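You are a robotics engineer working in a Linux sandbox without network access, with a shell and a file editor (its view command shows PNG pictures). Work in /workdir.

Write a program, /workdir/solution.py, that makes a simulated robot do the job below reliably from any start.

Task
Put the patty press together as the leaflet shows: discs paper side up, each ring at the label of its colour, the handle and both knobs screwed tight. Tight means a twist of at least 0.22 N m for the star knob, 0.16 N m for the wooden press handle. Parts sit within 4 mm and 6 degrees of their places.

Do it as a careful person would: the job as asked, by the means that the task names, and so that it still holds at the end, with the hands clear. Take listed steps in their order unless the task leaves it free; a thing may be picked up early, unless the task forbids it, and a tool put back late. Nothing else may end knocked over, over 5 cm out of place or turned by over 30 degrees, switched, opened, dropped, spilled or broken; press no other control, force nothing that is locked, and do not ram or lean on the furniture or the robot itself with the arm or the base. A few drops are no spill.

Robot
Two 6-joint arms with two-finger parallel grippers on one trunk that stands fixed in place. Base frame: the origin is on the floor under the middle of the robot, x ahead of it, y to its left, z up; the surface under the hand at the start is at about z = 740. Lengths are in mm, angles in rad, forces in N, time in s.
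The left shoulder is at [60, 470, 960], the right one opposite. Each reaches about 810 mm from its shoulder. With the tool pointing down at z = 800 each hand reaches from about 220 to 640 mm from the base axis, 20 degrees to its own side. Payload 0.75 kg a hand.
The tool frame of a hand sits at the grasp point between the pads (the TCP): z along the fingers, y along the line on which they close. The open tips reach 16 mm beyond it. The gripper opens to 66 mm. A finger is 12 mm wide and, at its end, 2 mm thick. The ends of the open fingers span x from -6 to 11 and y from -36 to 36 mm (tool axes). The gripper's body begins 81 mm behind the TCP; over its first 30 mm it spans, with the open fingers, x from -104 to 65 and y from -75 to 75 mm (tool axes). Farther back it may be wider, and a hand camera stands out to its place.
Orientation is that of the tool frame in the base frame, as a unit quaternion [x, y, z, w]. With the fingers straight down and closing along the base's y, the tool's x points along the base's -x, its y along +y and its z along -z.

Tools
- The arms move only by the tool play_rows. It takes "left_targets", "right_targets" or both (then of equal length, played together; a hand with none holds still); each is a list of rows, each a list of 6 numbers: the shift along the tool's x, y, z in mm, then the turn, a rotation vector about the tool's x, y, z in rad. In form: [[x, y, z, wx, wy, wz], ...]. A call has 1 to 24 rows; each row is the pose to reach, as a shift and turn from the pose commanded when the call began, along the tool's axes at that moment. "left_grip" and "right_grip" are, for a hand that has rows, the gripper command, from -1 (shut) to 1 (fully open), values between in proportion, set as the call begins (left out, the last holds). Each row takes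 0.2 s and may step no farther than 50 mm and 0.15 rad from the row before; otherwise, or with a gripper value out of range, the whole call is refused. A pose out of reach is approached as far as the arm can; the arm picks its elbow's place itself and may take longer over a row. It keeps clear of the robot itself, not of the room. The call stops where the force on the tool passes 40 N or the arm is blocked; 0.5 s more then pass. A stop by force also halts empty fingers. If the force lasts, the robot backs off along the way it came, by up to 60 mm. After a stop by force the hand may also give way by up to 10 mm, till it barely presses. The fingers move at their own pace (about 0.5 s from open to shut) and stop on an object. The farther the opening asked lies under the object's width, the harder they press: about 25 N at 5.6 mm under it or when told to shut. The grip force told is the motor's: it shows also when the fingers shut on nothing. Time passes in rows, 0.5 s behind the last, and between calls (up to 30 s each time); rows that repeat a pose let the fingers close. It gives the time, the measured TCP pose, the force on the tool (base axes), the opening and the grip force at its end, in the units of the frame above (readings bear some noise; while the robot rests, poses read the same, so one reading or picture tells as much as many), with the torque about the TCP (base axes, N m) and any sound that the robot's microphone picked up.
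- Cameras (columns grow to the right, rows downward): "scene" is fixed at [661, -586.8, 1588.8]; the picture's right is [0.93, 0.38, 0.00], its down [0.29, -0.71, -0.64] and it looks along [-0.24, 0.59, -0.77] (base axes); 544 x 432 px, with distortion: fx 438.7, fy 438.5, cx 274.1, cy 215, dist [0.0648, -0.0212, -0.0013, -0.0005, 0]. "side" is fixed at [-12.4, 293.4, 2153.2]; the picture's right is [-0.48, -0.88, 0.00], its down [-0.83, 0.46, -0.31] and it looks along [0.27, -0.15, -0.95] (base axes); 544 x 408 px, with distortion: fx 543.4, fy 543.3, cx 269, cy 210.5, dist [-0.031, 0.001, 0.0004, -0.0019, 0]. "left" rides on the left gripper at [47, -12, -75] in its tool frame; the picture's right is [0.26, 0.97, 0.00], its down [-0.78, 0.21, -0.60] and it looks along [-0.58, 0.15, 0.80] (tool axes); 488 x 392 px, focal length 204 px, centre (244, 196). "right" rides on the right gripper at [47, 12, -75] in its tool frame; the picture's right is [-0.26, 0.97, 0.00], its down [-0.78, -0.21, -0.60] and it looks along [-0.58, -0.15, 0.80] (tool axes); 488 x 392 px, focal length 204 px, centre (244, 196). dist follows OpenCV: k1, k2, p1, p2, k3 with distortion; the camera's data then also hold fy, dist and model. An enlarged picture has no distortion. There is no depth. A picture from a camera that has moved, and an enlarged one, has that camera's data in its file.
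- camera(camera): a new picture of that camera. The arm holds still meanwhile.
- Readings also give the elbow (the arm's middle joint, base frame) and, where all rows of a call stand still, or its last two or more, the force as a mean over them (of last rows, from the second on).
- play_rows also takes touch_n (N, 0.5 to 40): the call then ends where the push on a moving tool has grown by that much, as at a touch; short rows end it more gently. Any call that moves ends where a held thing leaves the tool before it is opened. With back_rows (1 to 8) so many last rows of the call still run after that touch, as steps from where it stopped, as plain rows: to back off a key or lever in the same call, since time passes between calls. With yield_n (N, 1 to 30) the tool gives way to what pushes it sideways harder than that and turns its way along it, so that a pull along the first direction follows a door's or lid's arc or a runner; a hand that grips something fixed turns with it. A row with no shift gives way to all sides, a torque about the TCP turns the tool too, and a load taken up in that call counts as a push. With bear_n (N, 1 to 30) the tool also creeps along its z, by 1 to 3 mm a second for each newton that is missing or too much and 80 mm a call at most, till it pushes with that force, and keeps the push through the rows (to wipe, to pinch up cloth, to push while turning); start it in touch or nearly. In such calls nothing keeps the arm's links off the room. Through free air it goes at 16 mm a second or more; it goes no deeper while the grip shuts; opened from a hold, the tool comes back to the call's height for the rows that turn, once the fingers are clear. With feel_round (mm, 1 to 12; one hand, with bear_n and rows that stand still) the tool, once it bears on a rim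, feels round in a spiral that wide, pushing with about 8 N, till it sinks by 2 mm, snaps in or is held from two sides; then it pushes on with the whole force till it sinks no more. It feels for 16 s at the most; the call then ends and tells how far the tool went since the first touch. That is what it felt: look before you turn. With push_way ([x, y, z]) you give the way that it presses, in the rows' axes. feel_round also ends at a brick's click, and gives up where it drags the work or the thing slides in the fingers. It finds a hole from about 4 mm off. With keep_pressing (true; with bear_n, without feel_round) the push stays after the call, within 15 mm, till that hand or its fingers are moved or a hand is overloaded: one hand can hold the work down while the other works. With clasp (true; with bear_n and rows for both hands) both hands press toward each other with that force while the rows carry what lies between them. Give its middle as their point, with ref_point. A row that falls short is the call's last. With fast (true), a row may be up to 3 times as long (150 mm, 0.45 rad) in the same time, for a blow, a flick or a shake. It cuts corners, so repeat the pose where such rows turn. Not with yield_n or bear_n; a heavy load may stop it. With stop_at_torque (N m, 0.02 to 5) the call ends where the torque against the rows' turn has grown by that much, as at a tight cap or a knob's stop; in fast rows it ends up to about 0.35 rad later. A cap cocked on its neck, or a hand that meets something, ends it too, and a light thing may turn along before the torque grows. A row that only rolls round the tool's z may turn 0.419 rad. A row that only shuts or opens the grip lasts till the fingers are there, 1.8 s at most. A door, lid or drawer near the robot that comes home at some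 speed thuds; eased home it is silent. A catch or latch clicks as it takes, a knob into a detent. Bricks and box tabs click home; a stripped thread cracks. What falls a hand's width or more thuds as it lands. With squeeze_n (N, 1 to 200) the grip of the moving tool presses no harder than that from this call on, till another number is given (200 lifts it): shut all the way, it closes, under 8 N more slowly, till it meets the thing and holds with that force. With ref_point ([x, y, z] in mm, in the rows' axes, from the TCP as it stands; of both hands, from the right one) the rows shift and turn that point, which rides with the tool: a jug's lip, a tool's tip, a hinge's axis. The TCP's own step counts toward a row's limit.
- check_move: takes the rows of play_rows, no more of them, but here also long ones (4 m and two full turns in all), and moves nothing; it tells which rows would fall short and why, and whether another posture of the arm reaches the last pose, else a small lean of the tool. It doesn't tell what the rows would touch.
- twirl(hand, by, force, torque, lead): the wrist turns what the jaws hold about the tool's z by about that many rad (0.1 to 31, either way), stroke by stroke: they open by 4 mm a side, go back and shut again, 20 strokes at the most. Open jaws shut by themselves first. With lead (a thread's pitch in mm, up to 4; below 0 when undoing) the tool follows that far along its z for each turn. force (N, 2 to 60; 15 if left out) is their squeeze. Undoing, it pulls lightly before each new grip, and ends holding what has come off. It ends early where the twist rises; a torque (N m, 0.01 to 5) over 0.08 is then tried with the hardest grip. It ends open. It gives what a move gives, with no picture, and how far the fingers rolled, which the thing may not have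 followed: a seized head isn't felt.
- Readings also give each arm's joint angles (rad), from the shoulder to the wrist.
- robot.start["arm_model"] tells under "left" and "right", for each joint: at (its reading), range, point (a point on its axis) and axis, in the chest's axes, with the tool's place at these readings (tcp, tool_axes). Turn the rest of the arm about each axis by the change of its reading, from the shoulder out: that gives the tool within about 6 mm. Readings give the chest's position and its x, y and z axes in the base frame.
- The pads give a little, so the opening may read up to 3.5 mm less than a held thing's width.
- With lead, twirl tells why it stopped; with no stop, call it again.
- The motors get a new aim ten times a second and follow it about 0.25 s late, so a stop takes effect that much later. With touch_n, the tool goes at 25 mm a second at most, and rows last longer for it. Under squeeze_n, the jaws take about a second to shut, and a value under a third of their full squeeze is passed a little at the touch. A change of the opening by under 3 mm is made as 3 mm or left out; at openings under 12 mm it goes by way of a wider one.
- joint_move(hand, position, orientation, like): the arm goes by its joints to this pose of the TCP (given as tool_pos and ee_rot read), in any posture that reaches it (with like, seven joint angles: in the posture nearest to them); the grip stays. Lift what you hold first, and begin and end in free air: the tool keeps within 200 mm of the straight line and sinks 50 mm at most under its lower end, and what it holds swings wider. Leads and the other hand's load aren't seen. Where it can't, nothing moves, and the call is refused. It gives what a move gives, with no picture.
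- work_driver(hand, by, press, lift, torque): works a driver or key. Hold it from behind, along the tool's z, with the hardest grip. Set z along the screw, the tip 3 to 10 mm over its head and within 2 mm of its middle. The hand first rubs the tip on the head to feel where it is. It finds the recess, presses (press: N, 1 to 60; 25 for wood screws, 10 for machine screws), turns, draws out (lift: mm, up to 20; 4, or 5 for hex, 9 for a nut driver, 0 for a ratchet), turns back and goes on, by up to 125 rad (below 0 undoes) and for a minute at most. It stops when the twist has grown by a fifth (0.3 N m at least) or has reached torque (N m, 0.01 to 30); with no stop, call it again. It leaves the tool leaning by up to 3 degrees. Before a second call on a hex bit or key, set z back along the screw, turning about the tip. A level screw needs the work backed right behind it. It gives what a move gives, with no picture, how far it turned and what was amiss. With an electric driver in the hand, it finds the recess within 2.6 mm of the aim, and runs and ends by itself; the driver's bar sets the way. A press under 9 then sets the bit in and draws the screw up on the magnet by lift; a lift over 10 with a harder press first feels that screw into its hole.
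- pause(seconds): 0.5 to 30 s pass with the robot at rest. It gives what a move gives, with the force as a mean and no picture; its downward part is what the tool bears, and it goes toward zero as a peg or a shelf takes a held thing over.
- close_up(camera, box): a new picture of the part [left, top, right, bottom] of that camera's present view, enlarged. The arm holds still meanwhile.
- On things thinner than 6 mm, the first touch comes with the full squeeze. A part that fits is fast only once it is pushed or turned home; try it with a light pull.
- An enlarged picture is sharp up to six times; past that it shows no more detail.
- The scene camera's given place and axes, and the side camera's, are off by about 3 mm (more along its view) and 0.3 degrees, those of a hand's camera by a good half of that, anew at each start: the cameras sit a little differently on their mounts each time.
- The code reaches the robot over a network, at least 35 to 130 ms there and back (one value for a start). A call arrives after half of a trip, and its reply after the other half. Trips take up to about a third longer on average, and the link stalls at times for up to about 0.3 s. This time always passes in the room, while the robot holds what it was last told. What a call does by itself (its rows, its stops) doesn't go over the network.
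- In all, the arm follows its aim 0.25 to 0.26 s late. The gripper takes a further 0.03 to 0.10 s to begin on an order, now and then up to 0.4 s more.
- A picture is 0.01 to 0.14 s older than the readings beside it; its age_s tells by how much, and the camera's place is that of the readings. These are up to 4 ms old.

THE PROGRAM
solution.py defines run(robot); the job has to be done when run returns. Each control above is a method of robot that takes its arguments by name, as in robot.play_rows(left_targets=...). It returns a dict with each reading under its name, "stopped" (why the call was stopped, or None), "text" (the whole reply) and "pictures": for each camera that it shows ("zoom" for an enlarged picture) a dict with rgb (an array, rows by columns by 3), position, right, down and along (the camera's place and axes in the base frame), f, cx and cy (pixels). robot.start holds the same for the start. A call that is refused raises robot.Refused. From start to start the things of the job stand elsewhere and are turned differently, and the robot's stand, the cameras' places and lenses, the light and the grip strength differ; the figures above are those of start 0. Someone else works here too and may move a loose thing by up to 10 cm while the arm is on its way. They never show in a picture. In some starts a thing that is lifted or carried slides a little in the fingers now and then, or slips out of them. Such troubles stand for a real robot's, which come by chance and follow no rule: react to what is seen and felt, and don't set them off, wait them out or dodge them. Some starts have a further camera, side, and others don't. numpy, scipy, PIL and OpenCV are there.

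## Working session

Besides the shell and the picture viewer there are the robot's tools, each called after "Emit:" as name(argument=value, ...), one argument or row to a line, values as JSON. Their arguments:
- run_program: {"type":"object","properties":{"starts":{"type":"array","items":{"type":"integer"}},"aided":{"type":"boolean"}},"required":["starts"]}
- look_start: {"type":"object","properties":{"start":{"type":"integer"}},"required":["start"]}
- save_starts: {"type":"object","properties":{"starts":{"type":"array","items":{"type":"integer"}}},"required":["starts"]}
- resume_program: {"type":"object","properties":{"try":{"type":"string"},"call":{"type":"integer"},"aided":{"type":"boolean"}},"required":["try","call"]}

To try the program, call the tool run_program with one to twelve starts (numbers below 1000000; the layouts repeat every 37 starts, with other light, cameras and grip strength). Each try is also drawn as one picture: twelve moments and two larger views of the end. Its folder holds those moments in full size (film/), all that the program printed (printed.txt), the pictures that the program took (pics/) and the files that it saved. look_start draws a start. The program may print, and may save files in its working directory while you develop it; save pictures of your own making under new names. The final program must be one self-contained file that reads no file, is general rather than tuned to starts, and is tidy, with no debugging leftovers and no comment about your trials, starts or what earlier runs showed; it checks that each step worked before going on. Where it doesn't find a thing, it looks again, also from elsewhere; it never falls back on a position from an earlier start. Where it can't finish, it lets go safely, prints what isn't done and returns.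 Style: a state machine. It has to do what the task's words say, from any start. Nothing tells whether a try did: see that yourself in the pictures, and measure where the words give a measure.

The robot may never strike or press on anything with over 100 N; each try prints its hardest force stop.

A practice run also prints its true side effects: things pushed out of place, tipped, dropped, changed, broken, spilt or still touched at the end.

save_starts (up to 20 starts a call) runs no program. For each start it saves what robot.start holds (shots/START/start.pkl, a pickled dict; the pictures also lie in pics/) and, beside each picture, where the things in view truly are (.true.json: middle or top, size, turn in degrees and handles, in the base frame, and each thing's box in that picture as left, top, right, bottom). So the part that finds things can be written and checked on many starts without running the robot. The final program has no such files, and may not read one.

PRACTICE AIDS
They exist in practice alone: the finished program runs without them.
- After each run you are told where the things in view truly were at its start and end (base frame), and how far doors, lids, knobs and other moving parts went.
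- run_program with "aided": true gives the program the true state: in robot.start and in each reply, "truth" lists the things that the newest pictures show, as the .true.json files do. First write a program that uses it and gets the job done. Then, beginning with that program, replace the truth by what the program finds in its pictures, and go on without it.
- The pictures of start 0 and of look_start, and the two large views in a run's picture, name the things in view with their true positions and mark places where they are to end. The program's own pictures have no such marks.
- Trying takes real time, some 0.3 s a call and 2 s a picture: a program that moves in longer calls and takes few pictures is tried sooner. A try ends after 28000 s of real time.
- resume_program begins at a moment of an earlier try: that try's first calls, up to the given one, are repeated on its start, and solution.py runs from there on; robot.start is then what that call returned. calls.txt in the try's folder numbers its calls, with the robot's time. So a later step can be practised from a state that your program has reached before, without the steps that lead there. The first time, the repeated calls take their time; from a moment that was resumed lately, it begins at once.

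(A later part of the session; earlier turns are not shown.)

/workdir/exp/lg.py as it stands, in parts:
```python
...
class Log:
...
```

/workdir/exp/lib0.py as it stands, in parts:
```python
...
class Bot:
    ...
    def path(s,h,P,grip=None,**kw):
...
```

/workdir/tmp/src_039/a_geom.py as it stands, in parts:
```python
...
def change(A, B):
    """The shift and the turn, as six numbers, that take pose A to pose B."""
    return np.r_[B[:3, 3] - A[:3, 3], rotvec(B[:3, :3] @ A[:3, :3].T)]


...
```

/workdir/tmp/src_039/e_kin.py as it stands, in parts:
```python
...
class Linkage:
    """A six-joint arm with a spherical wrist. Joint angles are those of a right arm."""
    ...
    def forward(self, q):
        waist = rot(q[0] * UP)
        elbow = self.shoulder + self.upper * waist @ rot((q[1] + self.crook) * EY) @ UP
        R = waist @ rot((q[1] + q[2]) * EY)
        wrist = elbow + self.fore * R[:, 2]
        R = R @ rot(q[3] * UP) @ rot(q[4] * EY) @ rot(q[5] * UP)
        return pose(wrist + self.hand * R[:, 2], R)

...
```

```bash
cd /workdir && grep -n "circle\|^[a-zA-Z]\|==\|strokes" runs/039_start208/notes.txt | sed -n 1,140p | cut -c1-170; cat exp/tight.py
```

```text
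562:      circle 3 calls -40 [ 0.5 -0.5 62.4] Mz 0.11 w 33.8
564:   strokes right 42 first 74 span 74 cost 6.1
565:   strokes left 0.0 first 0 span 0 cost inf
572:      circle 3 calls -74 [ 1.3  1.  95.3] Mz 0.21 w 33.5
577:      circle 3 calls 75 [ 0.3 -1.1 99.6] Mz -0.13 w 53.5
579:      circle 3 calls -74 [ 0.6  0.2 94.8] Mz 0.24 w 34.0
584:      circle 3 calls 74 [  0.6   1.  100.7] Mz -0.20 w 54.0
586:      circle 3 calls -74 [ 0.1 -0.6 95. ] Mz 0.22 w 34.0
591:      circle 3 calls 75 [ 1.6 -0.  98.6] Mz -0.13 w 54.0
593:      circle 3 calls -74 [ 0.8 -0.2 92. ] Mz 0.22 w 33.2
598:      circle 3 calls 74 [ 2.3  1.1 99.4] Mz -0.17 w 54.2
600:      circle 3 calls -74 [ 0.3  1.5 93.9] Mz 0.21 w 33.5
605:      circle 3 calls 74 [ 0.9 -0.4 97.9] Mz -0.16 w 53.5
607:      circle 3 calls -74 [-0.5 -0.5 92.3] Mz 0.25 w 33.8
612:      circle 3 calls 73 [-0.  -1.  98.8] Mz -0.15 w 53.8
614:      circle 3 calls -74 [ 0.4 -0.1 93.5] Mz 0.24 w 33.8
619:      circle 3 calls 74 [ 0.   1.3 98. ] Mz -0.13 w 53.8
621:      circle 3 calls -74 [ 0.3  0.4 91.8] Mz 0.25 w 33.5
626:      circle 3 calls 74 [ 1.   0.1 97.7] Mz -0.21 w 53.5
628:      circle 3 calls -74 [ 0.3  0.1 92.4] Mz 0.20 w 33.8
633:      circle 3 calls 73 [ 0.1 -0.1 98.2] Mz -0.12 w 53.8
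635:      circle 3 calls -74 [-0.1 -0.  91.6] Mz 0.21 w 33.5
640:      circle 3 calls 75 [-0.3 -0.2 98. ] Mz -0.16 w 54.5
642:      circle 3 calls -74 [ 0.1 -0.1 91.5] Mz 0.17 w 33.5
647:      circle 3 calls 74 [ 0.9 -0.5 96.6] Mz -0.15 w 53.5
649:      circle 3 calls -74 [-0.7  0.5 91.8] Mz 0.25 w 33.8
654:      circle 3 calls 73 [ 0.5 -0.4 97.4] Mz -0.15 w 53.8
656:      circle 3 calls -74 [ 0.   1.2 92.3] Mz 0.27 w 34.0
661:      circle 3 calls 73 [ 0.5 -0.4 98. ] Mz -0.16 w 54.0
663:      circle 3 calls -74 [-0.1  0.7 92.1] Mz 0.25 w 34.0
668:      circle 3 calls 74 [ 1.2 -0.3 96. ] Mz -0.15 w 54.0
670:      circle 3 calls -74 [-0.2  0.7 90.5] Mz 0.22 w 33.8
675:      circle 3 calls 74 [ 0.7 -0.7 96. ] Mz -0.14 w 53.8
677:      circle 3 calls -65 [-0.6  2.  92.1] Mz -0.08 w 33.8
682:      circle 3 calls 64 [ 0.   0.4 97.4] Mz -0.16 w 53.8
684:      circle 3 calls -65 [-0.1 -0.  90.4] Mz 0.13 w 33.8
689:      circle 3 calls 64 [ 1.   0.2 96.6] Mz -0.15 w 53.8
691:      circle 3 calls -65 [ 0.   1.5 89.4] Mz 0.19 w 33.5
831:      circle 3 calls -40 [-136.7    0.7   96.6] Mz 0.07 w 32.0
833:   strokes right 0.0 first 0 span 0 cost inf
834:   strokes left 36 first 14 span 105 cost 4.8
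841:      circle 3 calls -94 [-137.9    0.8  109.1] Mz 0.18 w 32.0
846:      circle 3 calls 59 [-136.8   -0.8  117.8] Mz -0.02 w 51.0
848:      circle 3 calls -60 [-136.7   -0.2  111. ] Mz 0.21 w 32.0
853:      circle 3 calls 60 [-136.7   -1.3  115.4] Mz -0.03 w 51.0
855:      circle 3 calls -59 [-137.    -0.1  112.4] Mz 0.23 w 32.0
860:      circle 3 calls 60 [-136.6   -0.7  116.3] Mz -0.05 w 51.0
862:      circle 3 calls -60 [-137.3   -0.   112. ] Mz 0.17 w 32.0
867:      circle 3 calls 60 [-137.1   -1.6  115.4] Mz -0.02 w 51.0
869:      circle 3 calls -60 [-137.    -0.   112.2] Mz 0.16 w 32.0
874:      circle 3 calls 59 [-137.3   -0.5  114.8] Mz -0.02 w 51.0
876:      circle 3 calls -59 [-136.8    0.1  111.4] Mz 0.16 w 32.0
881:      circle 3 calls 60 [-136.    -0.3  115.5] Mz -0.06 w 51.0
883:      circle 3 calls -59 [-138.    -0.1  111.1] Mz 0.15 w 32.0
888:      circle 3 calls 60 [-138.    -0.3  114.7] Mz -0.04 w 51.0
890:      circle 3 calls -60 [-136.8   -0.   110.4] Mz 0.16 w 32.0
895:      circle 3 calls 59 [-136.8   -1.6  113.7] Mz 0.02 w 51.0
897:      circle 3 calls -59 [-137.9   -0.   111.8] Mz 0.21 w 32.0
902:      circle 3 calls 60 [-138.1   -0.3  113.3] Mz 0.01 w 51.0
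904:      circle 3 calls -60 [-136.9   -0.2  110. ] Mz 0.15 w 32.0
909:      circle 3 calls 60 [-137.8   -0.1  115.2] Mz -0.02 w 51.0
911:      circle 3 calls -60 [-137.1   -0.1  110.4] Mz 0.18 w 32.0
916:      circle 3 calls 60 [-137.1   -0.5  113.8] Mz 0.01 w 51.0
918:      circle 3 calls -59 [-137.5   -0.1  109.7] Mz 0.18 w 32.0
923:      circle 3 calls 60 [-137.5   -0.6  113. ] Mz -0.02 w 51.0
925:      circle 3 calls -60 [-137.2    0.1  109.9] Mz 0.16 w 32.0
930:      circle 3 calls 60 [-137.5   -0.9  113.3] Mz 0.01 w 51.0
932:      circle 3 calls -60 [-137.8    0.   109.2] Mz 0.18 w 32.0
937:      circle 3 calls 59 [-136.6   -0.4  113. ] Mz 0.00 w 51.0
939:      circle 3 calls -59 [-137.4   -0.3  108.9] Mz -0.07 w 32.0
944:      circle 3 calls 60 [-138.    -1.1  112.9] Mz 0.01 w 51.0
946:      circle 3 calls -60 [-136.7   -0.4  107.9] Mz 0.16 w 32.0
951:      circle 3 calls 60 [-136.8   -1.5  112.1] Mz 0.00 w 51.0
953:      circle 3 calls -60 [-137.6   -0.1  109. ] Mz 0.14 w 32.0
958:      circle 3 calls 59 [-137.5   -1.3  112.2] Mz -0.01 w 51.0
960:      circle 3 calls -59 [-136.8   -0.4  106.9] Mz 0.25 w 32.0
965:      circle 3 calls 59 [-136.5   -0.2  112. ] Mz -0.04 w 51.0
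967:      circle 3 calls -59 [-137.4   -0.5  107.3] Mz 0.16 w 32.0
972:      circle 3 calls 59 [-137.3   -0.5  112.1] Mz -0.04 w 51.0
974:      circle 3 calls -59 [-137.    -0.4  106.2] Mz 0.12 w 32.0
979:      circle 3 calls 59 [-136.7   -0.   111. ] Mz -0.02 w 51.0
981:      circle 3 calls -59 [-137.1   -0.3  105.9] Mz 0.15 w 32.0
986:      circle 3 calls 60 [-136.9    0.   112.2] Mz -0.01 w 51.0
988:      circle 3 calls -60 [-137.9   -0.2  105.8] Mz 0.19 w 32.0
993:      circle 3 calls 60 [-136.8   -0.6  111.9] Mz -0.04 w 51.0
995:      circle 3 calls -60 [-137.2   -0.1  106.1] Mz 0.16 w 32.0
1000:      circle 3 calls 59 [-137.1   -1.8  110.6] Mz -0.04 w 51.0
1002:      circle 3 calls -59 [-137.3   -0.1  106.5] Mz 0.24 w 32.0
1007:      circle 3 calls 60 [-137.    -0.5  111.5] Mz -0.01 w 51.0
1009:      circle 3 calls -60 [-136.8    0.2  106.2] Mz 0.17 w 32.0
1014:      circle 3 calls 60 [-137.1    0.   110.9] Mz 0.08 w 51.0
1016:      circle 3 calls -59 [-138.1    0.3  105.2] Mz 0.16 w 32.0
1021:      circle 3 calls 60 [-138.4   -1.2  111. ] Mz -0.05 w 51.0
1023:      circle 3 calls -59 [-137.7    0.6  104.8] Mz 0.26 w 32.0
1028:      circle 3 calls 60 [-136.1   -0.9  110.5] Mz 0.02 w 51.0
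1030:      circle 3 calls -59 [-137.     0.3  105.7] Mz 0.20 w 32.0
1035:      circle 3 calls 60 [-137.3   -0.3  110.3] Mz -0.08 w 51.0
1037:      circle 3 calls -60 [-137.4    0.2  104.7] Mz 0.16 w 32.0
1042:      circle 3 calls 60 [-137.4   -1.   110.3] Mz -0.03 w 51.0
1044:      circle 3 calls -59 [-137.7    0.7  104.7] Mz 0.20 w 32.0
1049:      circle 3 calls 60 [-138.2   -1.3  110. ] Mz -0.04 w 51.0
1051:      circle 3 calls -59 [-137.8    0.7  104. ] Mz 0.12 w 32.0
1056:      circle 3 calls 60 [-136.8   -1.   109.3] Mz 0.01 w 51.0
1058:      circle 3 calls -59 [-137.6    0.4  104.6] Mz 0.18 w 32.0
1063:      circle 3 calls 59 [-137.7   -0.5  108.8] Mz -0.03 w 51.0
1065:      circle 3 calls -59 [-136.9    0.6  104.9] Mz 0.22 w 32.0
1070:      circle 3 calls 60 [-137.1   -0.4  108.9] Mz -0.02 w 51.0
1072:      circle 3 calls -60 [-137.4    0.5  105.1] Mz 0.18 w 32.0
1077:      circle 3 calls 60 [-137.     0.2  108.4] Mz -0.02 w 51.0
1079:      circle 3 calls -59 [-138.2    0.6  102.9] Mz 0.32 w 32.0
1084:      circle 3 calls 59 [-135.9   -0.4  108.5] Mz -0.03 w 51.0
1091:      circle 3 calls 60 [-137.4    0.2  109.8] Mz -0.16 w 51.0
1125:      circle 3 calls -40 [137.    0.5  96.9] Mz 0.13 w 32.0
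1127:   strokes right 30 first 90 span 119 cost 4.3
1128:   strokes left 0.0 first 0 span 0 cost inf
1135:      circle 3 calls -94 [137.2   0.3 111.2] Mz 0.22 w 32.0
1140:      circle 3 calls 119 [137.1  -0.7 118.1] Mz -0.12 w 51.0
1142:      circle 3 calls -119 [136.6  -0.2 111.8] Mz 0.20 w 32.0
1147:      circle 3 calls 120 [136.6  -1.7 114.7] Mz -0.14 w 51.0
1149:      circle 3 calls -120 [136.5  -0.5 108.3] Mz 0.18 w 32.0
1154:      circle 3 calls 119 [135.5  -0.2 115.6] Mz -0.14 w 51.0
1156:      circle 3 calls -119 [136.7   0.  109.3] Mz 0.19 w 32.0
1161:      circle 3 calls 119 [135.9  -2.3 114.3] Mz -0.14 w 51.0
1163:      circle 3 calls -119 [136.9  -0.1 110. ] Mz 0.17 w 32.0
1168:      circle 3 calls 120 [137.8  -0.6 113.6] Mz -0.12 w 51.0
1170:      circle 3 calls -120 [136.3  -0.6 109.6] Mz 0.23 w 32.0
1175:      circle 3 calls 120 [136.6  -0.9 113.9] Mz -0.09 w 51.0
1177:      circle 3 calls -119 [136.5  -0.3 106.2] Mz 0.18 w 32.0
1182:      circle 3 calls 119 [137.4  -1.2 113.4] Mz -0.16 w 51.0
1184:      circle 3 calls -119 [136.8  -0.9 107.8] Mz 0.17 w 32.0
1189:      circle 3 calls 120 [135.9  -1.  113.6] Mz -0.20 w 51.0
1191:      circle 3 calls -120 [137.8   0.4 107.7] Mz 0.17 w 32.0
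1196:      circle 3 calls 119 [136.7  -0.8 113.2] Mz -0.12 w 51.0
1198:      circle 3 calls -119 [137.3  -0.  105.3] Mz 0.23 w 32.0
1203:      circle 3 calls 119 [136.4  -2.4 112.5] Mz -0.07 w 51.0
1205:      circle 3 calls -119 [137.4  -0.2 106.3] Mz 0.16 w 32.0
1210:      circle 3 calls 120 [137.8  -0.9 111.2] Mz -0.19 w 51.0
1212:      circle 3 calls -120 [136.9  -0.3 106.6] Mz 0.17 w 32.0
1217:      circle 3 calls 119 [136.   -1.8 111.5] Mz -0.10 w 51.0
1219:      circle 3 calls -119 [137.8   0.4 106. ] Mz 0.17 w 32.0
from lg import *
import re,glob,os
for run in [os.path.basename(r) for a in sys.argv[1:] for r in sorted(glob.glob('runs/'+a+'*'))]:
    L=Log(run).d; notes=open('runs/%s/notes.txt'%run).read()
    stops={int(a):b for a,b in re.findall(r'STOP (\d+) (.*)',notes)}
    links={k:Linkage(L['start'],k) for k in('left','right')}
    M=[m for m in L['moves'] if m['by']=='follow' and m['by2']=='circle' and m['width']<45 and m['tag'].startswith('screw')]
    groups=[]
    for m in M:
        if not groups or m['n']-groups[-1][-1]['n']>40: groups.append([])
        groups[-1].append(m)
    print(run)
    for g in groups:
        out=[]
        for m in g[-4:]:
            l=links[m['side']]; a,b=l.forward(m['q0']),l.forward(m['q'])
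            out.append('%4d° %5.2f%s'%(-np.degrees(change(a,b)[5]),m['M'][2],'S' if any(k in stops for k in(m['n']+1,m['n']+2)) else ' '))
        print('   ',g[0]['tag'][6:12],'%2d strokes, running %.2f |'%(len(g),np.median([m['M'][2] for m in g[:-3]] or [0])),' |'.join(out))
```

```bash
cd /workdir && sed -n 655,705p runs/039_start208/notes.txt | cut -c1-200; grep -n "def circle" -A32 src/f_hand*; cat runs/039_start208/printed.txt | tail -20
```

```text
      lower 2 calls [-0.4  1.  -0.4 -0.1 -0.1  0.5] [ 0.9  0.7 93.5] 1.1 
      circle 3 calls -74 [ 0.   1.2 92.3] Mz 0.27 w 34.0
   fit228 track_base base sup 1.00 n 40 [-0.2 -0.1 -0.2 -0.   0.  -0. ]
      base  
   fit229 locate handle sup 0.92 n 79 [ 0.1 -0.2  0.2  0.   0.   0. ]
      at [572.2 -48.7 813.1] [ 0.1  0.6 59.1] 
      circle 3 calls 73 [ 0.5 -0.4 98. ] Mz -0.16 w 54.0
      lower 3 calls [-0.6  1.   0.3 -0.3  0.1  0.3] [ 0.9  0.9 92.8] 1.2 1.1 
      circle 3 calls -74 [-0.1  0.7 92.1] Mz 0.25 w 34.0
   fit230 track_base base sup 1.00 n 34 [-0.2 -0.3 -0.2 -0.   0.1 -0.1]
      base  
   fit231 locate handle sup 0.93 n 77 [-0.5 -0.  -0.1  0.  -0.   0. ]
      at [571.7 -48.9 812.5] [ 0.1  0.2 58.5] 
      circle 3 calls 74 [ 1.2 -0.3 96. ] Mz -0.15 w 54.0
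      lower 2 calls [-0.2  1.6  0.8  0.2 -0.1  0.2] [ 1.4  0.5 91.7] 1.6 
      circle 3 calls -74 [-0.2  0.7 90.5] Mz 0.22 w 33.8
   fit232 track_base base sup 1.00 n 47 [-0.2 -0.1  0.1 -0.   0.  -0. ]
      base  
   fit233 locate handle sup 0.93 n 77 [ 0.2  0.   0.2 -0.   0.   0.1]
      at [571.9 -48.8 812.5] [ 0.1  0.4 58.5] 
      circle 3 calls 74 [ 0.7 -0.7 96. ] Mz -0.14 w 53.8
      lower 2 calls [-0.7  1.  -0.1 -0.1  0.2  0.1] [ 0.9  1.1 92.5] 1.2 
      circle 3 calls -65 [-0.6  2.  92.1] Mz -0.08 w 33.8
   fit234 track_base base sup 1.00 n 13 [ 0.1 -0.4  0.4 -0.1 -0.  -0. ]
      base  
   fit235 locate handle sup 0.94 n 76 [ 0.3  0.9 -0.2  0.1  0.  -0.1]
      at [572.2 -48.2 811.7] [-0.3  0.7 57.7] 
      circle 3 calls 64 [ 0.   0.4 97.4] Mz -0.16 w 53.8
      lower 3 calls [-0.7  0.1 -0.4 -0.5  0.4  0.3] [-0.   1.2 92.2] 1.6 0.7 
      circle 3 calls -65 [-0.1 -0.  90.4] Mz 0.13 w 33.8
   fit236 track_base base sup 0.90 n 9 [-0.1 -0.2 -0.1 -0.   0.  -0. ]
      base  
   fit237 locate handle sup 0.95 n 76 [-0.4 -0.4  0.7  0.1 -0.1  0. ]
      at [571.8 -48.6 811.9] [-0.1  0.5 57.9] 
      circle 3 calls 64 [ 1.   0.2 96.6] Mz -0.15 w 53.8
      lower 3 calls [ 0.7  0.9  1.7  0.  -0.  -0.2] [ 0.6 -0.3 90.2] 1.5 1.1 
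      circle 3 calls -65 [ 0.   1.5 89.4] Mz 0.19 w 33.5
[1539] verify handle t=1622 cpu=116 real=2106
   fit238 track_base base sup 1.00 n 36 [-0.4  0.1 -0.2 -0.   0.   0. ]
      base  
   fit239 locate handle sup 0.92 n 67 [ 0.6  0.3 -0.2 -0.   0.   0.1]
      at [572.3 -48.2 811.3] [-0.3  1.2 57.3] 
[1541] choose handle t=1622 cpu=117 real=2107
   plan spring right 8  0.0 0.0 [ 582.7 -286.1  755. ] [396. -38. 740.]
[1541] approach spring on th t=1622 cpu=118 real=2109
   fit240 track_base base sup 1.00 n 77 [ 0.5  0.7  1.4  0.2  0.1 -0.3]
[1545] grasp spring on th t=1631 cpu=119 real=2116
      come_down_to 4 calls [-0.5  0.4 -2.1 -0.1  0.3  0.3]
   fit241 locate spring sup 0.82 n 187 [ -1.7  -0.4   1.7   0.1  -0.1 -50.5]
      at [ 578.9 -288.1  740.2] [237.9 -27.8 -13.8] 
      lower 7 calls [ 0.8 -1.3 -0.2 -0.3 -0.2  0.4] [236.5 -28.3   4.2] 0.8 0.7 2.6 0.8 2.3 1.1 1.5 
226:    def circle(self, start, point, angle, sink, step=0.1, **options):
227-        """Turns from the pose start about the vertical through a point (tool axes) and sinks meanwhile.
228-
229-        Returns the torque about the vertical at the end.
230-        """
231-        count, pivot = math.ceil(abs(angle) / step), apply(start, point)
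232-        return self.follow([self.angles_for(shifted(turned(start, share * angle * UP, pivot), -share * sink * UP))
233-                            for share in np.arange(1, count + 1) / count], **options)[2]
234-
235-    def miss(self, T, point):
236-        """The shift of a point (tool axes) and the turn that the tool lacks to the pose T."""
237-        return change(self.T @ pose(point), T @ pose(point))
238-
239-    def steer(self, T, point, drop, yaw_arm=0.0):
240-        """Goes down by drop and meanwhile brings a point (tool axes) over where it is at the pose T.
241-
242-        yaw_arm is the distance from the point at which a turn about the vertical matters.
243-        """
244-        miss = self.miss(T, point)
245-        if norm(miss[:2]) > 2.2 or norm(miss[3:5]) > 0.022 or abs(miss[5]) > 0.05:
246-            self.step_through([self.angles_for(shifted(T, -(miss[2] + drop) * UP))])
247-            return
248-        rows = np.eye(6)[[0, 1, 5]] * np.array([[1], [1], [max(yaw_arm, 10)]])
249-        slopes = lever(self.T[:3, :3] @ point) @ self.link.slopes(self.q) * self.STEERING
250-        shares = np.linalg.lstsq(rows @ slopes, rows @ miss * (0.7, 0.7, 0.7 * (yaw_arm > 0)), rcond=None)[0]
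251-        drop = max(drop + slopes[2] @ shares, 0.3 * drop)
252-        self.step_through([self.angles_for(shifted(self.T, -drop * UP)) + self.STEERING * shares])
253-
254-    def come_down_to(self, T):
255-        """Goes to a pose from straight above."""
256-        self.glide(shifted(T, max(8.0, self.T[2, 3] - T[2, 3] - 10) * UP), T)
257-
258-    def lower(self, T, point, stride, guided=False, yaw_arm=0.0):
The press is put together.
calls 2747 cpu 171 done 17
```

```bash
cd /workdir && python3 - <<'E'
import re
t=open('runs/039_start209/notes.txt').read().split('\n')
idx=[i for i,l in enumerate(t) if 'strokes right' in l]
print(idx)
for l in t[idx[0]-3:idx[0]+200]:
    if 'circle' in l or 'handle' in l or 'STOP' in l: print(l[:170])
E
```

```text
[495, 756, 935]
      circle 3 calls -40 [-0.8  0.3 63.3] Mz 0.24 w 33.9
[1092] screw handle t=1088 cpu=100 real=1213
   fit175 locate handle sup 0.70 n 58 [ 0.1  0.  -2.9 -0.2 -0.1 -0. ]
      circle 3 calls -119 [ 0.   1.  95.3] Mz 0.13 w 33.7
   fit177 locate handle sup 0.87 n 79 [ 0.2 -0.4  1.6  0.5  0.1  0. ]
      circle 3 calls 119 [ -1.   -0.4 100.8] Mz -0.11 w 53.8
      circle 3 calls -119 [-0.9 -0.4 95.7] Mz 0.13 w 34.2
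   fit179 locate handle sup 0.90 n 82 [-0.1 -0.2  0.3  0.1  0.  -0.1]
      circle 3 calls 119 [-1.7 -0.3 99.7] Mz -0.05 w 54.2
      circle 3 calls -119 [-1.3 -0.1 95.4] Mz 0.09 w 33.9
   fit181 locate handle sup 0.89 n 81 [ 0.4  0.1  0.1 -0.  -0.   0.8]
      circle 3 calls 119 [-1.3 -0.3 99.8] Mz -0.10 w 53.9
      circle 3 calls -119 [-1.1 -0.4 93.1] Mz 0.12 w 33.7
   fit183 locate handle sup 0.86 n 79 [ 0.2  0.1  0.2  0.  -0.  -0. ]
      circle 3 calls 119 [-0.7  0.4 98.3] Mz -0.06 w 53.8
      circle 3 calls -119 [-1.  -1.4 93.3] Mz 0.13 w 34.0
   fit185 locate handle sup 0.90 n 83 [-0.2 -0.3  0.2  0.  -0.  -0. ]
      circle 3 calls 119 [-1.9  0.5 99.4] Mz -0.09 w 54.0
      circle 3 calls -119 [-0.7  0.6 94.3] Mz 0.08 w 33.9
   fit187 locate handle sup 0.89 n 80 [-0.7 -0.1  0.   0.   0.  -0.2]
      circle 3 calls 119 [-1.4 -0.4 98.4] Mz -0.06 w 53.9
      circle 3 calls -119 [-1.4 -1.1 92. ] Mz 0.03 w 33.6
   fit189 locate handle sup 0.88 n 81 [ 0.3  0.   0.2 -0.  -0.  -0. ]
      circle 3 calls 120 [-0.9 -0.3 97.4] Mz -0.08 w 53.6
      circle 3 calls -119 [-1.1 -0.  92.3] Mz 0.15 w 33.9
   fit191 locate handle sup 0.85 n 79 [0.4 0.1 0.1 0.  0.  0.8]
      circle 3 calls 119 [-1.7 -0.5 98.1] Mz -0.07 w 53.9
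      circle 3 calls -119 [-1.4 -0.9 92.9] Mz -0.02 w 34.0
   fit193 locate handle sup 0.88 n 81 [ 0.4  0.2  0.2 -0.  -0.   0.1]
      circle 3 calls 119 [-1.4 -0.8 96.7] Mz -0.09 w 54.0
      circle 3 calls -119 [-1.1 -0.8 91.9] Mz 0.11 w 33.7
   fit195 locate handle sup 0.86 n 79 [-0.1 -0.   0.1  0.   0.  -0.3]
      circle 3 calls 119 [-1.  -0.6 96.8] Mz -0.08 w 53.8
      circle 3 calls -119 [-1.1 -0.  92.5] Mz 0.12 w 34.2
   fit197 locate handle sup 0.87 n 81 [ 0.1  0.   0.2 -0.  -0.  -0. ]
      circle 3 calls 119 [-1.6  0.  95.8] Mz -0.09 w 54.2
      circle 3 calls -119 [-1.  -0.2 89.4] Mz 0.41 w 33.5
   fit199 locate handle sup 0.89 n 65 [-0.3 -0.1  0.1  0.   0.1  0.8]
      circle 3 calls 117 [-1.1 -0.7 95.6] Mz -0.07 w 54.5
      circle 3 calls -119 [ 1.   1.  87.1] Mz 0.23 w 32.8
   fit201 locate handle sup 0.86 n 63 [-0.7 -1.   0.5  0.1 -0.  -0.5]
      circle 3 calls 118 [-1.5 -0.3 96.4] Mz -0.07 w 53.8
      circle 3 calls -119 [ 0.3  0.2 89.3] Mz 0.38 w 33.2
   fit203 locate handle sup 0.85 n 62 [ 0.2 -0.1  0.3 -0.   0.   0. ]
      circle 3 calls 118 [-1.3  0.1 96.7] Mz -0.10 w 54.2
      circle 3 calls -65 [-0.7 -0.7 88.6] Mz 0.24 w 33.5
   fit205 locate handle sup 0.88 n 65 [ 0.5 -0.4 -0.1 -0.4  0.1 -0.2]
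      circle 3 calls 63 [-2.7  0.6 96.1] Mz -0.09 w 54.5
      circle 3 calls -65 [-1.4 -0.3 89.4] Mz 0.23 w 33.3
   fit207 locate handle sup 0.89 n 66 [-0.2  0.1  0.4 -0.  -0.   0. ]
      circle 3 calls 63 [-2.3 -0.2 95.8] Mz -0.05 w 54.3
      circle 3 calls -65 [-0.2 -0.6 87.4] Mz 0.21 w 33.0
   fit209 locate handle sup 0.91 n 67 [-0.   0.1  0.4  0.   0.  -0. ]
      circle 3 calls 63 [-2.3  0.9 96.6] Mz -0.10 w 54.0
      circle 3 calls -65 [-0.9  0.4 89.2] Mz 0.22 w 33.3
   fit211 locate handle sup 0.88 n 65 [-0.1  0.1  0.4  0.  -0.   0.1]
      circle 3 calls 63 [-2.7  0.9 96.5] Mz -0.06 w 54.3
      circle 3 calls -65 [-0.9  0.7 88. ] Mz 0.30 w 33.0
   fit213 locate handle sup 0.87 n 64 [ 0.1 -0.   0.2 -0.   0.  -0. ]
      circle 3 calls 63 [-1.5 -0.3 95.9] Mz -0.08 w 54.0
      circle 3 calls -65 [-0.4  0.1 87.1] Mz 0.27 w 32.9
   fit215 locate handle sup 0.92 n 67 [-0.   0.1  0.3  0.  -0.  -0.8]
      circle 3 calls 63 [-2.5  0.8 96.5] Mz -0.09 w 53.9
      circle 3 calls -65 [-0.6  0.9 87.5] Mz 0.24 w 33.0
   fit217 locate handle sup 0.90 n 66 [ 0.   0.   0.4 -0.  -0.   0. ]
      circle 3 calls 63 [-2.3  0.6 95.3] Mz -0.05 w 54.0
      circle 3 calls -65 [-1.1  0.3 89.8] Mz 0.26 w 33.3
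   fit219 locate handle sup 0.88 n 65 [-0.   0.   0.2  0.   0.  -0. ]
      circle 3 calls 63 [-1.8  0.7 96.4] Mz -0.10 w 54.5
      circle 3 calls -65 [-1.4  1.5 87.5] Mz 0.23 w 33.0
   fit221 locate handle sup 0.85 n 63 [ 0.2  0.   0.4 -0.  -0.  -0. ]
      circle 3 calls 63 [-1.5  0.7 96.4] Mz -0.06 w 54.0
      circle 3 calls -65 [-0.7  1.5 88.5] Mz 0.25 w 33.2
[1426] verify handle t=1561 cpu=107 real=2314
   fit223 locate handle sup 0.83 n 36 [ 0.1 -2.   0.4  0.1  0.1 -0.4]
[1428] choose handle t=1561 cpu=107 real=2316
```

```bash
cd /workdir && sed -n 1528,1542p runs/039_start208/calls.txt | cut -c1-260; grep -n "Slot(" -B1 -A1 src/*.py | cut -c1-200; grep -n "SPIN" src/*.py | cut -c1-200; grep -c -i torque runs/034_start32/calls.txt; grep -i "stop" runs/034_start32/calls.txt | tail -5 | cut -c1-250
```

```text
1528 1610.7 s play_rows
1529 1611.4 s joint_move
1530 1613.8 s play_rows
1531 1615.2 s play_rows
1532 1616.0 s joint_move
1533 1616.8 s joint_move
1534 1617.6 s joint_move
1535 1618.3 s joint_move
1536 1619.2 s joint_move
1537 1619.9 s joint_move
1538 1620.8 s joint_move
1539 1621.7 s joint_move
1540 1621.7 s camera
1541 1621.9 s close_up
1542 1625.3 s play_rows
src/h_world.py-127-    posts = [("on the red side's post", -POST_X), ("on the green side's post", POST_X)]
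src/h_world.py:128:    return ([Slot("disc " + where, DISC, x, PIN_TOP, 0) for where, x in pins]
src/h_world.py:129:            + [Slot(kind.name, kind, LABEL_X[colour], 9, 0) for colour, kind in RINGS.items()]
src/h_world.py:130:            + [Slot("follower " + where, FOLLOWER, x, 26, 9) for where, x in pins]
src/h_world.py:131:            + [Slot("sleeve " + where, SLEEVE, x, POST_TOP, 0) for where, x in posts]
src/h_world.py:132:            + [Slot("bar", BAR, 0, POST_TOP, 46), Slot("handle", HANDLE, 0, 70, 57.5, 0.16)]
src/h_world.py:133:            + [Slot("spring " + where, SPRING, x, POST_TOP, 58) for where, x in posts]
src/h_world.py:134:            + [Slot("knob " + where, KNOB, x, POST_TOP, SHOULDER, 0.22) for where, x in posts])
src/h_world.py-135-
src/i_plan.py:7:SPIN = 15 * DEG
src/i_plan.py:72:        return np.r_[3:10, 15:22] * SPIN
src/i_plan.py:75:    return np.arange(24) * SPIN - heading(T[:, 0])
src/i_plan.py:100:                hold = hand, lean, round(spins[k] / SPIN) % 12 if kind is BAR else 0
src/i_plan.py:279:    spins, best = np.arange(0, 2 * math.pi - 0.01, SPIN), Strokes(hand)
src/i_plan.py:292:                    best = Strokes(hand, lean, spins[first], count * SPIN, spare, cost)
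src/j_job.py:61:        idle = self.idle.setdefault(round(end / SPIN), [])
0
```

```bash
cd /workdir && ./py exp/tight.py 039 035 2>&1 | cut -c1-150
```

```text
039_start191
    handle 18 strokes, running 0.12 |   64°  0.07  |  64°  0.03  |  63°  0.30  |  13°  0.01S
    knob o 10 strokes, running 0.14 |   61°  0.15  |  61°  0.17  |  61°  0.12  |  60°  0.16 
    knob o 27 strokes, running 0.15 |   61°  0.15  |  61°  0.28  |  12°  0.31S |  11°  0.50S
    knob o 13 strokes, running 0.04 |   64°  0.03  |  64°  0.08  |  28°  0.03S |   2°  0.00S
039_start197
    handle 19 strokes, running 0.20 |   64°  0.15  |  63°  0.25  |  62°  0.58  |  63°  0.43 
    knob o 21 strokes, running 0.11 |   65°  0.04  |  65°  0.10  |  28°  0.00S |   1°  0.13S
    knob o 15 strokes, running 0.06 |   64°  0.08  |  64°  0.08  |  47° -0.05S |   3° -0.02S
039_start199
    handle 18 strokes, running 0.26 |   63°  0.18  |  63°  0.22  |  62°  0.53  |  62°  0.51 
    knob o 20 strokes, running 0.17 |  121°  0.17  |  65°  0.03  |  60° -0.01S |   1°  0.10S
    knob o 21 strokes, running 0.21 |   64°  0.12  |  63°  0.15  |  39°  0.00S |   5°  0.00S
039_start200
    handle 13 strokes, running 0.08 |   65°  0.00  |  64°  0.09  |  30° -0.01S |   6°  0.04S
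    knob o 13 strokes, running 0.04 |   64°  0.09  |  64°  0.03  |  55°  0.00S |   3° -0.02S
    knob o 13 strokes, running 0.09 |   64°  0.12  |  64°  0.11  |  29°  0.00S |   3°  0.02S
039_start201
    handle 13 strokes, running 0.06 |   64°  0.03  |  64°  0.04  |  35° -0.06S |  13° -0.02S
    knob o 21 strokes, running 0.07 |   64°  0.08  |  64°  0.06  |  21°  0.00S |   2° -0.02S
    knob o 13 strokes, running 0.04 |   64°  0.04  |  64°  0.05  |  27°  0.00S |   2°  0.04S
039_start203
    handle 21 strokes, running 0.19 |   64°  0.16  |  64°  0.14  |  34° -0.05S |  62°  0.49 
    knob o 36 strokes, running 0.12 |   61°  0.02  |  59°  0.14  |  57°  0.06S |   4°  0.03S
    knob o 20 strokes, running 0.12 |  118°  0.07  |  65°  0.04  |  55° -0.09S |   6°  0.04S
039_start204
    handle 15 strokes, running 0.05 |   64°  0.05  |  64°  0.11  |  63°  0.27  |  14°  0.04S
    knob o 21 strokes, running 0.15 |   64°  0.04  |  63°  0.37  |   3° -0.04S |   2°  0.15S
    knob o 15 strokes, running 0.12 |   64°  0.07  |  65°  0.02  |  36°  0.02S |   2°  0.01S
039_start205
    handle 15 strokes, running 0.17 |   64° -0.03  |  63°  0.12  |  40° -0.07S |  15° -0.15S
    knob o 20 strokes, running 0.25 |  120°  0.27  | 118°  0.42  |  15° -0.04S |   4° -0.03S
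    knob o 13 strokes, running 0.10 |   64°  0.11  |  64°  0.02  |  28° -0.03S |   3° -0.01S
039_start206
    handle 21 strokes, running 0.17 |   66°  0.15  |  67°  0.22  |  35°  0.03S |  64°  0.52 
    knob o 38 strokes, running 0.15 |   62°  0.11  |  61°  0.25  |  18°  0.15S |   1°  0.03S
    knob o 20 strokes, running 0.21 |  121°  0.19  |  66°  0.03  |  55°  0.12S |   2° -0.02S
039_start208
    handle 18 strokes, running 0.22 |   75°  0.22  |  65° -0.08  |  66°  0.13  |  65°  0.19 
    knob o 37 strokes, running 0.17 |   60°  0.18  |  59°  0.32  |  19°  0.06S |  16°  0.08S
    knob o 20 strokes, running 0.18 |  120°  0.17  |  66°  0.00  |  60°  0.16S |   9°  0.22S
039_start209
    handle 24 strokes, running 0.15 |   64°  0.24  |  63°  0.26  |  64°  0.23  |  64°  0.25 
    knob o 21 strokes, running 0.11 |   64°  0.06  |  64°  0.09  |  24°  0.01S |   2°  0.02S
    knob o 20 strokes, running 0.09 |   64°  0.12  |  64°  0.04  |  34° -0.06S |   3°  0.04S
039_start210
    handle 17 strokes, running 0.18 |   63°  0.06  |  64°  0.09  |  43°  0.01S |  36°  0.01S
    knob o 38 strokes, running 0.14 |   60°  0.18  |  58°  0.26  |  18°  0.17S |   1°  0.19S
    knob o 14 strokes, running 0.12 |  179°  0.00  |  64°  0.02  |  53° -0.02S |   4° -0.06S
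035_start110
    handle 15 strokes, running 0.18 |   65°  0.02  |  65°  0.04  |  60° -0.04S |  15° -0.03S
    knob o 16 strokes, running 0.06 |   64°  0.03  |  64°  0.16  |  13°  0.02S |   2° -0.03S
    knob o 13 strokes, running 0.06 |   64°  0.09  |  64°  0.09  |  40° -0.04S |   2° -0.02S
035_start148
    handle 18 strokes, running 0.17 |   64°  0.09  |  65°  0.09  |  62°  0.45  |  31°  0.00S
    knob o 16 strokes, running 0.07 |   64°  0.09  |  65°  0.09  |  37°  0.00S |   2°  0.02S
    knob o 17 strokes, running 0.06 |   64°  0.11  |  63°  0.34  |   5° -0.03S |   2° -0.01S
035_start149
    handle 14 strokes, running 0.12 |   64°  0.07  |  63°  0.21  |   2° -0.06S |   4° -0.01S
    knob o 13 strokes, running 0.07 |   65°  0.10  |  64°  0.07  |  42° -0.05S |   3° -0.07S
    knob o 15 strokes, running 0.04 |   64°  0.08  |  64°  0.15  |  16° -0.02S |   4°  0.00S
035_start150
    handle 19 strokes, running 0.16 |   63°  0.09  |  63°  0.19  |  32°  0.01S |   7° -0.18S
    knob o 36 strokes, running 0.12 |   60° -0.01  |  60°  0.11  |  58°  0.44  |   2° -0.02S
    knob o 13 strokes, running 0.05 |   65°  0.06  |  64°  0.03  |  28°  0.02S |   2°  0.02S
035_start152
    handle 19 strokes, running 0.23 |   64°  0.19  |  64°  0.19  |  35° -0.10S |   6°  0.15S
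    knob o 21 strokes, running 0.11 |   65°  0.07  |  65°  0.08  |  42° -0.07S |   2° -0.01S
    knob o 36 strokes, running 0.11 |   59°  0.11  |  60°  0.06  |  57°  0.44  |   6°  0.08S
035_start153
    handle 19 strokes, running 0.23 |   63°  0.65  |  64°  0.41  |  38° -0.23S |  18° -0.12S
    knob o 22 strokes, running 0.12 |   65°  0.04  |  65°  0.07  |  44°  0.13S |   3° -0.06S
    knob o 22 strokes, running 0.16 |   63°  0.13  |  63°  0.10  |  60°  0.25S |   2°  0.00S
035_start154
035_start156
    handle 13 strokes, running 0.07 |   64°  0.05  |  64°  0.10  |  32°  0.01S |   8° -0.05S
    knob o 14 strokes, running 0.13 |  179°  0.17  |  64°  0.01  |  55° -0.03S |   2°  0.05S
    knob o 21 strokes, running 0.14 |   64°  0.01  |  63°  0.34  |  10°  0.01S |   4°  0.14S
035_start158
    handle 14 strokes, running 0.17 |  117°  0.14  |  64°  0.05  |  63°  0.28  |   8°  0.02S
    knob o 20 strokes, running 0.17 |  119°  0.23  |  65°  0.03  |  57°  0.03S |   6° -0.12S
    knob o 13 strokes, running 0.07 |   65°  0.00  |  65°  0.08  |  28°  0.03S |   2° -0.01S
035_start161
    handle 14 strokes, running 0.11 |   64°  0.03  |  64°  0.04  |  62°  0.00S |   1° -0.06S
    knob o 13 strokes, running 0.04 |   64°  0.13  |  64°  0.11  |  29° -0.01S |   3°  0.00S
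    knob o 16 strokes, running 0.06 |   64°  0.07  |  65°  0.06  |  37° -0.02S |   2° -0.03S
035_start36
    handle 16 strokes, running 0.21 |  103°  0.25  |  64°  0.16  |  63°  0.44  |  63°  0.38 
    knob o 16 strokes, running 0.06 |   64°  0.09  |  64°  0.05  |  39° -0.02S |   2° -0.05S
    knob o 14 strokes, running 0.04 |   64°  0.04  |  63°  0.23  |   8° -0.02S |   2°  0.02S
035_start73
    handle 15 strokes, running 0.26 |   65°  0.02  |  65°  0.04  |  64°  0.36  |  62°  0.56 
    knob o 16 strokes, running 0.06 |   65°  0.05  |  64°  0.16  |  20°  0.03S |   2° -0.06S
    knob o 15 strokes, running 0.11 |   65°  0.05  |  65°  0.06  |  62° -0.03S |   2° -0.06S
```

```bash
cd /workdir && cat > exp/tight2.py <<'E'
from lg import *
import re,glob,os
allx=[]
for run in [os.path.basename(r) for a in sys.argv[1:] for r in sorted(glob.glob('runs/'+a+'*'))]:
    if not os.path.exists('runs/%s/log.pkl'%run): continue
    try: L=Log(run).d
    except Exception as e: continue
    notes=open('runs/%s/notes.txt'%run).read()
    stops={int(a):b for a,b in re.findall(r'STOP (\d+) (.*)',notes)}
    links={k:Linkage(L['start'],k) for k in('left','right')}
    M=[m for m in L['moves'] if m['by']=='follow' and m.get('by2')=='circle' and m['width']<45 and m['tag'].startswith('screw')]
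    groups=[]
    for m in M:
        if not groups or m['n']-groups[-1][-1]['n']>40: groups.append([])
        groups[-1].append(m)
    for g in groups:
        ang=[];tw=[];st=[]
        for m in g:
            l=links[m['side']]; a,b=l.forward(m['q0']),l.forward(m['q'])
            ang.append(-np.degrees(change(a,b)[5])%360); tw.append(m['M'][2]); st.append(any(k in stops for k in(m['n']+1,m['n']+2)))
        ang=np.array(ang);ang[ang>300]-=360;tw=np.array(tw)
        if len(g)<8: continue
        ex=[tw[i]-np.median(tw[:i]) for i in range(3,len(g)-4) if not st[i]]
        two=[min(a,b) for a,b in zip(ex,ex[1:])]
        allx+=ex
        first=next((i for i in range(3,len(g)) if st[i] or tw[i]-np.median(tw[:i])>0.2),None)
        print(run,g[0]['tag'][6:10],'n %2d'%len(g),'total %4d'%ang.sum(),'to first firm %s'%(None if first is None else int(ang[:first+1].sum())),'max ex %.2f two %.2f'%(max(ex or [0]),max(two or [0])),' end',' '.join('%5s'%('S' if s else '%.2f'%(t-np.median(tw[:-3]))) for t,s in zip(tw[-4:],st[-4:])))
allx=np.array(allx);print(np.percentile(allx,[0,1,5,50,95,99,100]).round(2))
E
./py exp/tight2.py 039 035 033 032 031 030 2>&1 | grep -v "knob" | cut -c1-150
```

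```text
039_start191 hand n 18 total 1429 to first firm 1429 max ex 0.06 two 0.04  end -0.05 -0.09  0.18     S
039_start197 hand n 19 total 1567 to first firm 1504 max ex 0.06 two 0.02  end -0.05  0.05  0.38  0.23
039_start199 hand n 18 total 1446 to first firm 1383 max ex 0.06 two -0.02  end -0.08 -0.04  0.27  0.25
039_start200 hand n 13 total 1449 to first firm 1442 max ex 0.04 two 0.02  end -0.08  0.01     S     S
039_start201 hand n 13 total 1462 to first firm 1449 max ex 0.05 two 0.00  end -0.03 -0.01     S     S
039_start203 hand n 21 total 1458 to first firm 1395 max ex 0.01 two -0.01  end -0.03 -0.05     S  0.30
039_start204 hand n 15 total 1444 to first firm 1430 max ex 0.07 two 0.01  end  0.00  0.06  0.22     S
039_start205 hand n 15 total 1437 to first firm 1422 max ex 0.04 two 0.02  end -0.20 -0.05     S     S
039_start206 hand n 21 total 1515 to first firm 1451 max ex 0.02 two -0.01  end -0.02  0.05     S  0.35
039_start208 hand n 18 total 1334 to first firm None max ex 0.05 two 0.03  end  0.00 -0.30 -0.09 -0.03
039_start209 hand n 24 total 2312 to first firm 1434 max ex 0.29 two 0.14  end  0.09  0.11  0.08  0.10
039_start210 hand n 17 total 1472 to first firm 1435 max ex 0.06 two 0.01  end -0.12 -0.10     S     S
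035_start110 hand n 15 total 1467 to first firm 1451 max ex 0.02 two -0.01  end -0.17 -0.14     S     S
035_start148 hand n 18 total 1459 to first firm 1428 max ex 0.01 two -0.01  end -0.08 -0.08  0.28     S
035_start149 hand n 14 total 1468 to first firm 1464 max ex 0.03 two 0.00  end -0.05  0.09     S     S
035_start150 hand n 19 total 1434 to first firm 1427 max ex 0.06 two 0.03  end -0.07  0.03     S     S
035_start152 hand n 19 total 1426 to first firm 1419 max ex 0.04 two 0.04  end -0.04 -0.04     S     S
035_start153 hand n 19 total 1545 to first firm 1423 max ex 0.07 two 0.02  end  0.42  0.18     S     S
035_start156 hand n 13 total 1454 to first firm 1445 max ex 0.03 two 0.02  end -0.02  0.03     S     S
035_start158 hand n 14 total 1430 to first firm 1430 max ex 0.04 two 0.03  end -0.03 -0.12  0.11     S
035_start161 hand n 14 total 1405 to first firm 1403 max ex 0.06 two 0.00  end -0.08 -0.07     S     S
035_start36 hand n 16 total 1542 to first firm 1479 max ex 0.02 two 0.00  end  0.04 -0.05  0.23  0.17
035_start73 hand n 15 total 1514 to first firm 1514 max ex 0.02 two 0.00  end -0.24 -0.21  0.10  0.31
033_start26 hand n 26 total 1863 to first firm 1604 max ex 0.21 two 0.18  end  0.19  0.15  0.20  0.14
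033_start30 hand n 21 total 1524 to first firm 1459 max ex 0.02 two -0.01  end  0.02 -0.02  0.22  0.27
033_start31 hand n 21 total 1460 to first firm 1447 max ex 0.03 two 0.03  end  0.08  0.00     S     S
033_start49 hand n 19 total 1426 to first firm 1423 max ex 0.05 two 0.00  end -0.08  0.08     S     S
033_start52 hand n 13 total 1450 to first firm 1443 max ex 0.06 two 0.05  end  0.02 -0.02     S     S
033_start53 hand n 13 total 1450 to first firm 1432 max ex 0.02 two 0.00  end  0.02  0.19     S     S
033_start57 hand n 14 total 1452 to first firm 1439 max ex 0.07 two -0.01  end -0.11  0.03  0.27     S
033_start58 hand n 21 total 1483 to first firm 1466 max ex 0.06 two 0.02  end -0.04  0.01  0.41     S
033_start61 hand n 12 total 1444 to first firm 1440 max ex 0.04 two 0.00  end -0.01 -0.01     S     S
033_start64 hand n 16 total 1509 to first firm 1446 max ex 0.04 two 0.03  end -0.15 -0.12  0.32  0.31
033_start65 hand n 29 total 1724 to first firm 1607 max ex 0.20 two 0.20  end  0.17  0.23  0.15  0.25
032_start20 hand n 16 total 1587 to first firm 1587 max ex 0.05 two 0.02  end  0.13  0.10  0.15     S
032_start21 hand n 21 total 1480 to first firm 1472 max ex 0.07 two 0.02  end -0.02  0.00  0.22     S
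032_start22 hand n 18 total 1467 to first firm 1406 max ex 0.07 two 0.07  end -0.02  0.04  0.28  0.33
032_start23 hand n 21 total 1540 to first firm 1476 max ex 0.06 two 0.02  end -0.01 -0.01  0.23  0.52
032_start24 hand n 11 total 1444 to first firm 1442 max ex 0.04 two 0.01  end -0.01 -0.02     S     S
032_start25 hand n 15 total 1442 to first firm 1439 max ex 0.03 two -0.01  end  0.03 -0.01     S     S
032_start26 hand n 17 total 1425 to first firm None max ex 0.02 two 0.02  end -0.07  0.01  0.03 -0.04
032_start27 hand n 17 total 1643 to first firm None max ex 0.07 two 0.00  end  0.08  0.09  0.18  0.06
032_start28 hand n 25 total 1463 to first firm 1433 max ex 0.03 two 0.02  end  0.01 -0.03  0.32     S
032_start30 hand n 21 total 1471 to first firm 1453 max ex 0.05 two 0.01  end -0.05  0.03  0.22     S
030_start0 hand n 16 total 1528 to first firm 1465 max ex 0.05 two 0.01  end  0.00 -0.11  0.29  0.18
030_start1 hand n 12 total 1410 to first firm 1410 max ex 0.04 two 0.02  end -0.03  0.01  0.18     S
030_start10 hand n 17 total 1612 to first firm 1612 max ex 0.06 two -0.00  end  0.05  0.04  0.09  0.22
030_start14 hand n 18 total 1542 to first firm 1502 max ex 0.03 two 0.01  end  0.02  0.03  0.45     S
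030_start15 hand n 14 total 1459 to first firm 1450 max ex 0.01 two 0.00  end -0.01 -0.03     S     S
030_start17 hand n 21 total 1649 to first firm None max ex 0.09 two 0.04  end  0.11  0.15  0.18  0.07
030_start18 hand n 21 total 1653 to first firm 1397 max ex 0.21 two 0.01  end  0.16  0.15  0.20  0.16
030_start2 hand n 17 total 1503 to first firm 1442 max ex 0.07 two 0.06  end -0.12 -0.05  0.24  0.20
030_start3 hand n 21 total 1475 to first firm 1420 max ex 0.08 two 0.04  end  0.00  0.06     S     S
030_start7 hand n 18 total 1609 to first firm None max ex 0.09 two 0.01  end  0.14  0.18  0.14  0.17
030_start8 hand n 13 total 1448 to first firm 1446 max ex 0.04 two 0.02  end  0.02 -0.03     S     S
[-0.3  -0.16 -0.07  0.    0.06  0.09  0.29]
```

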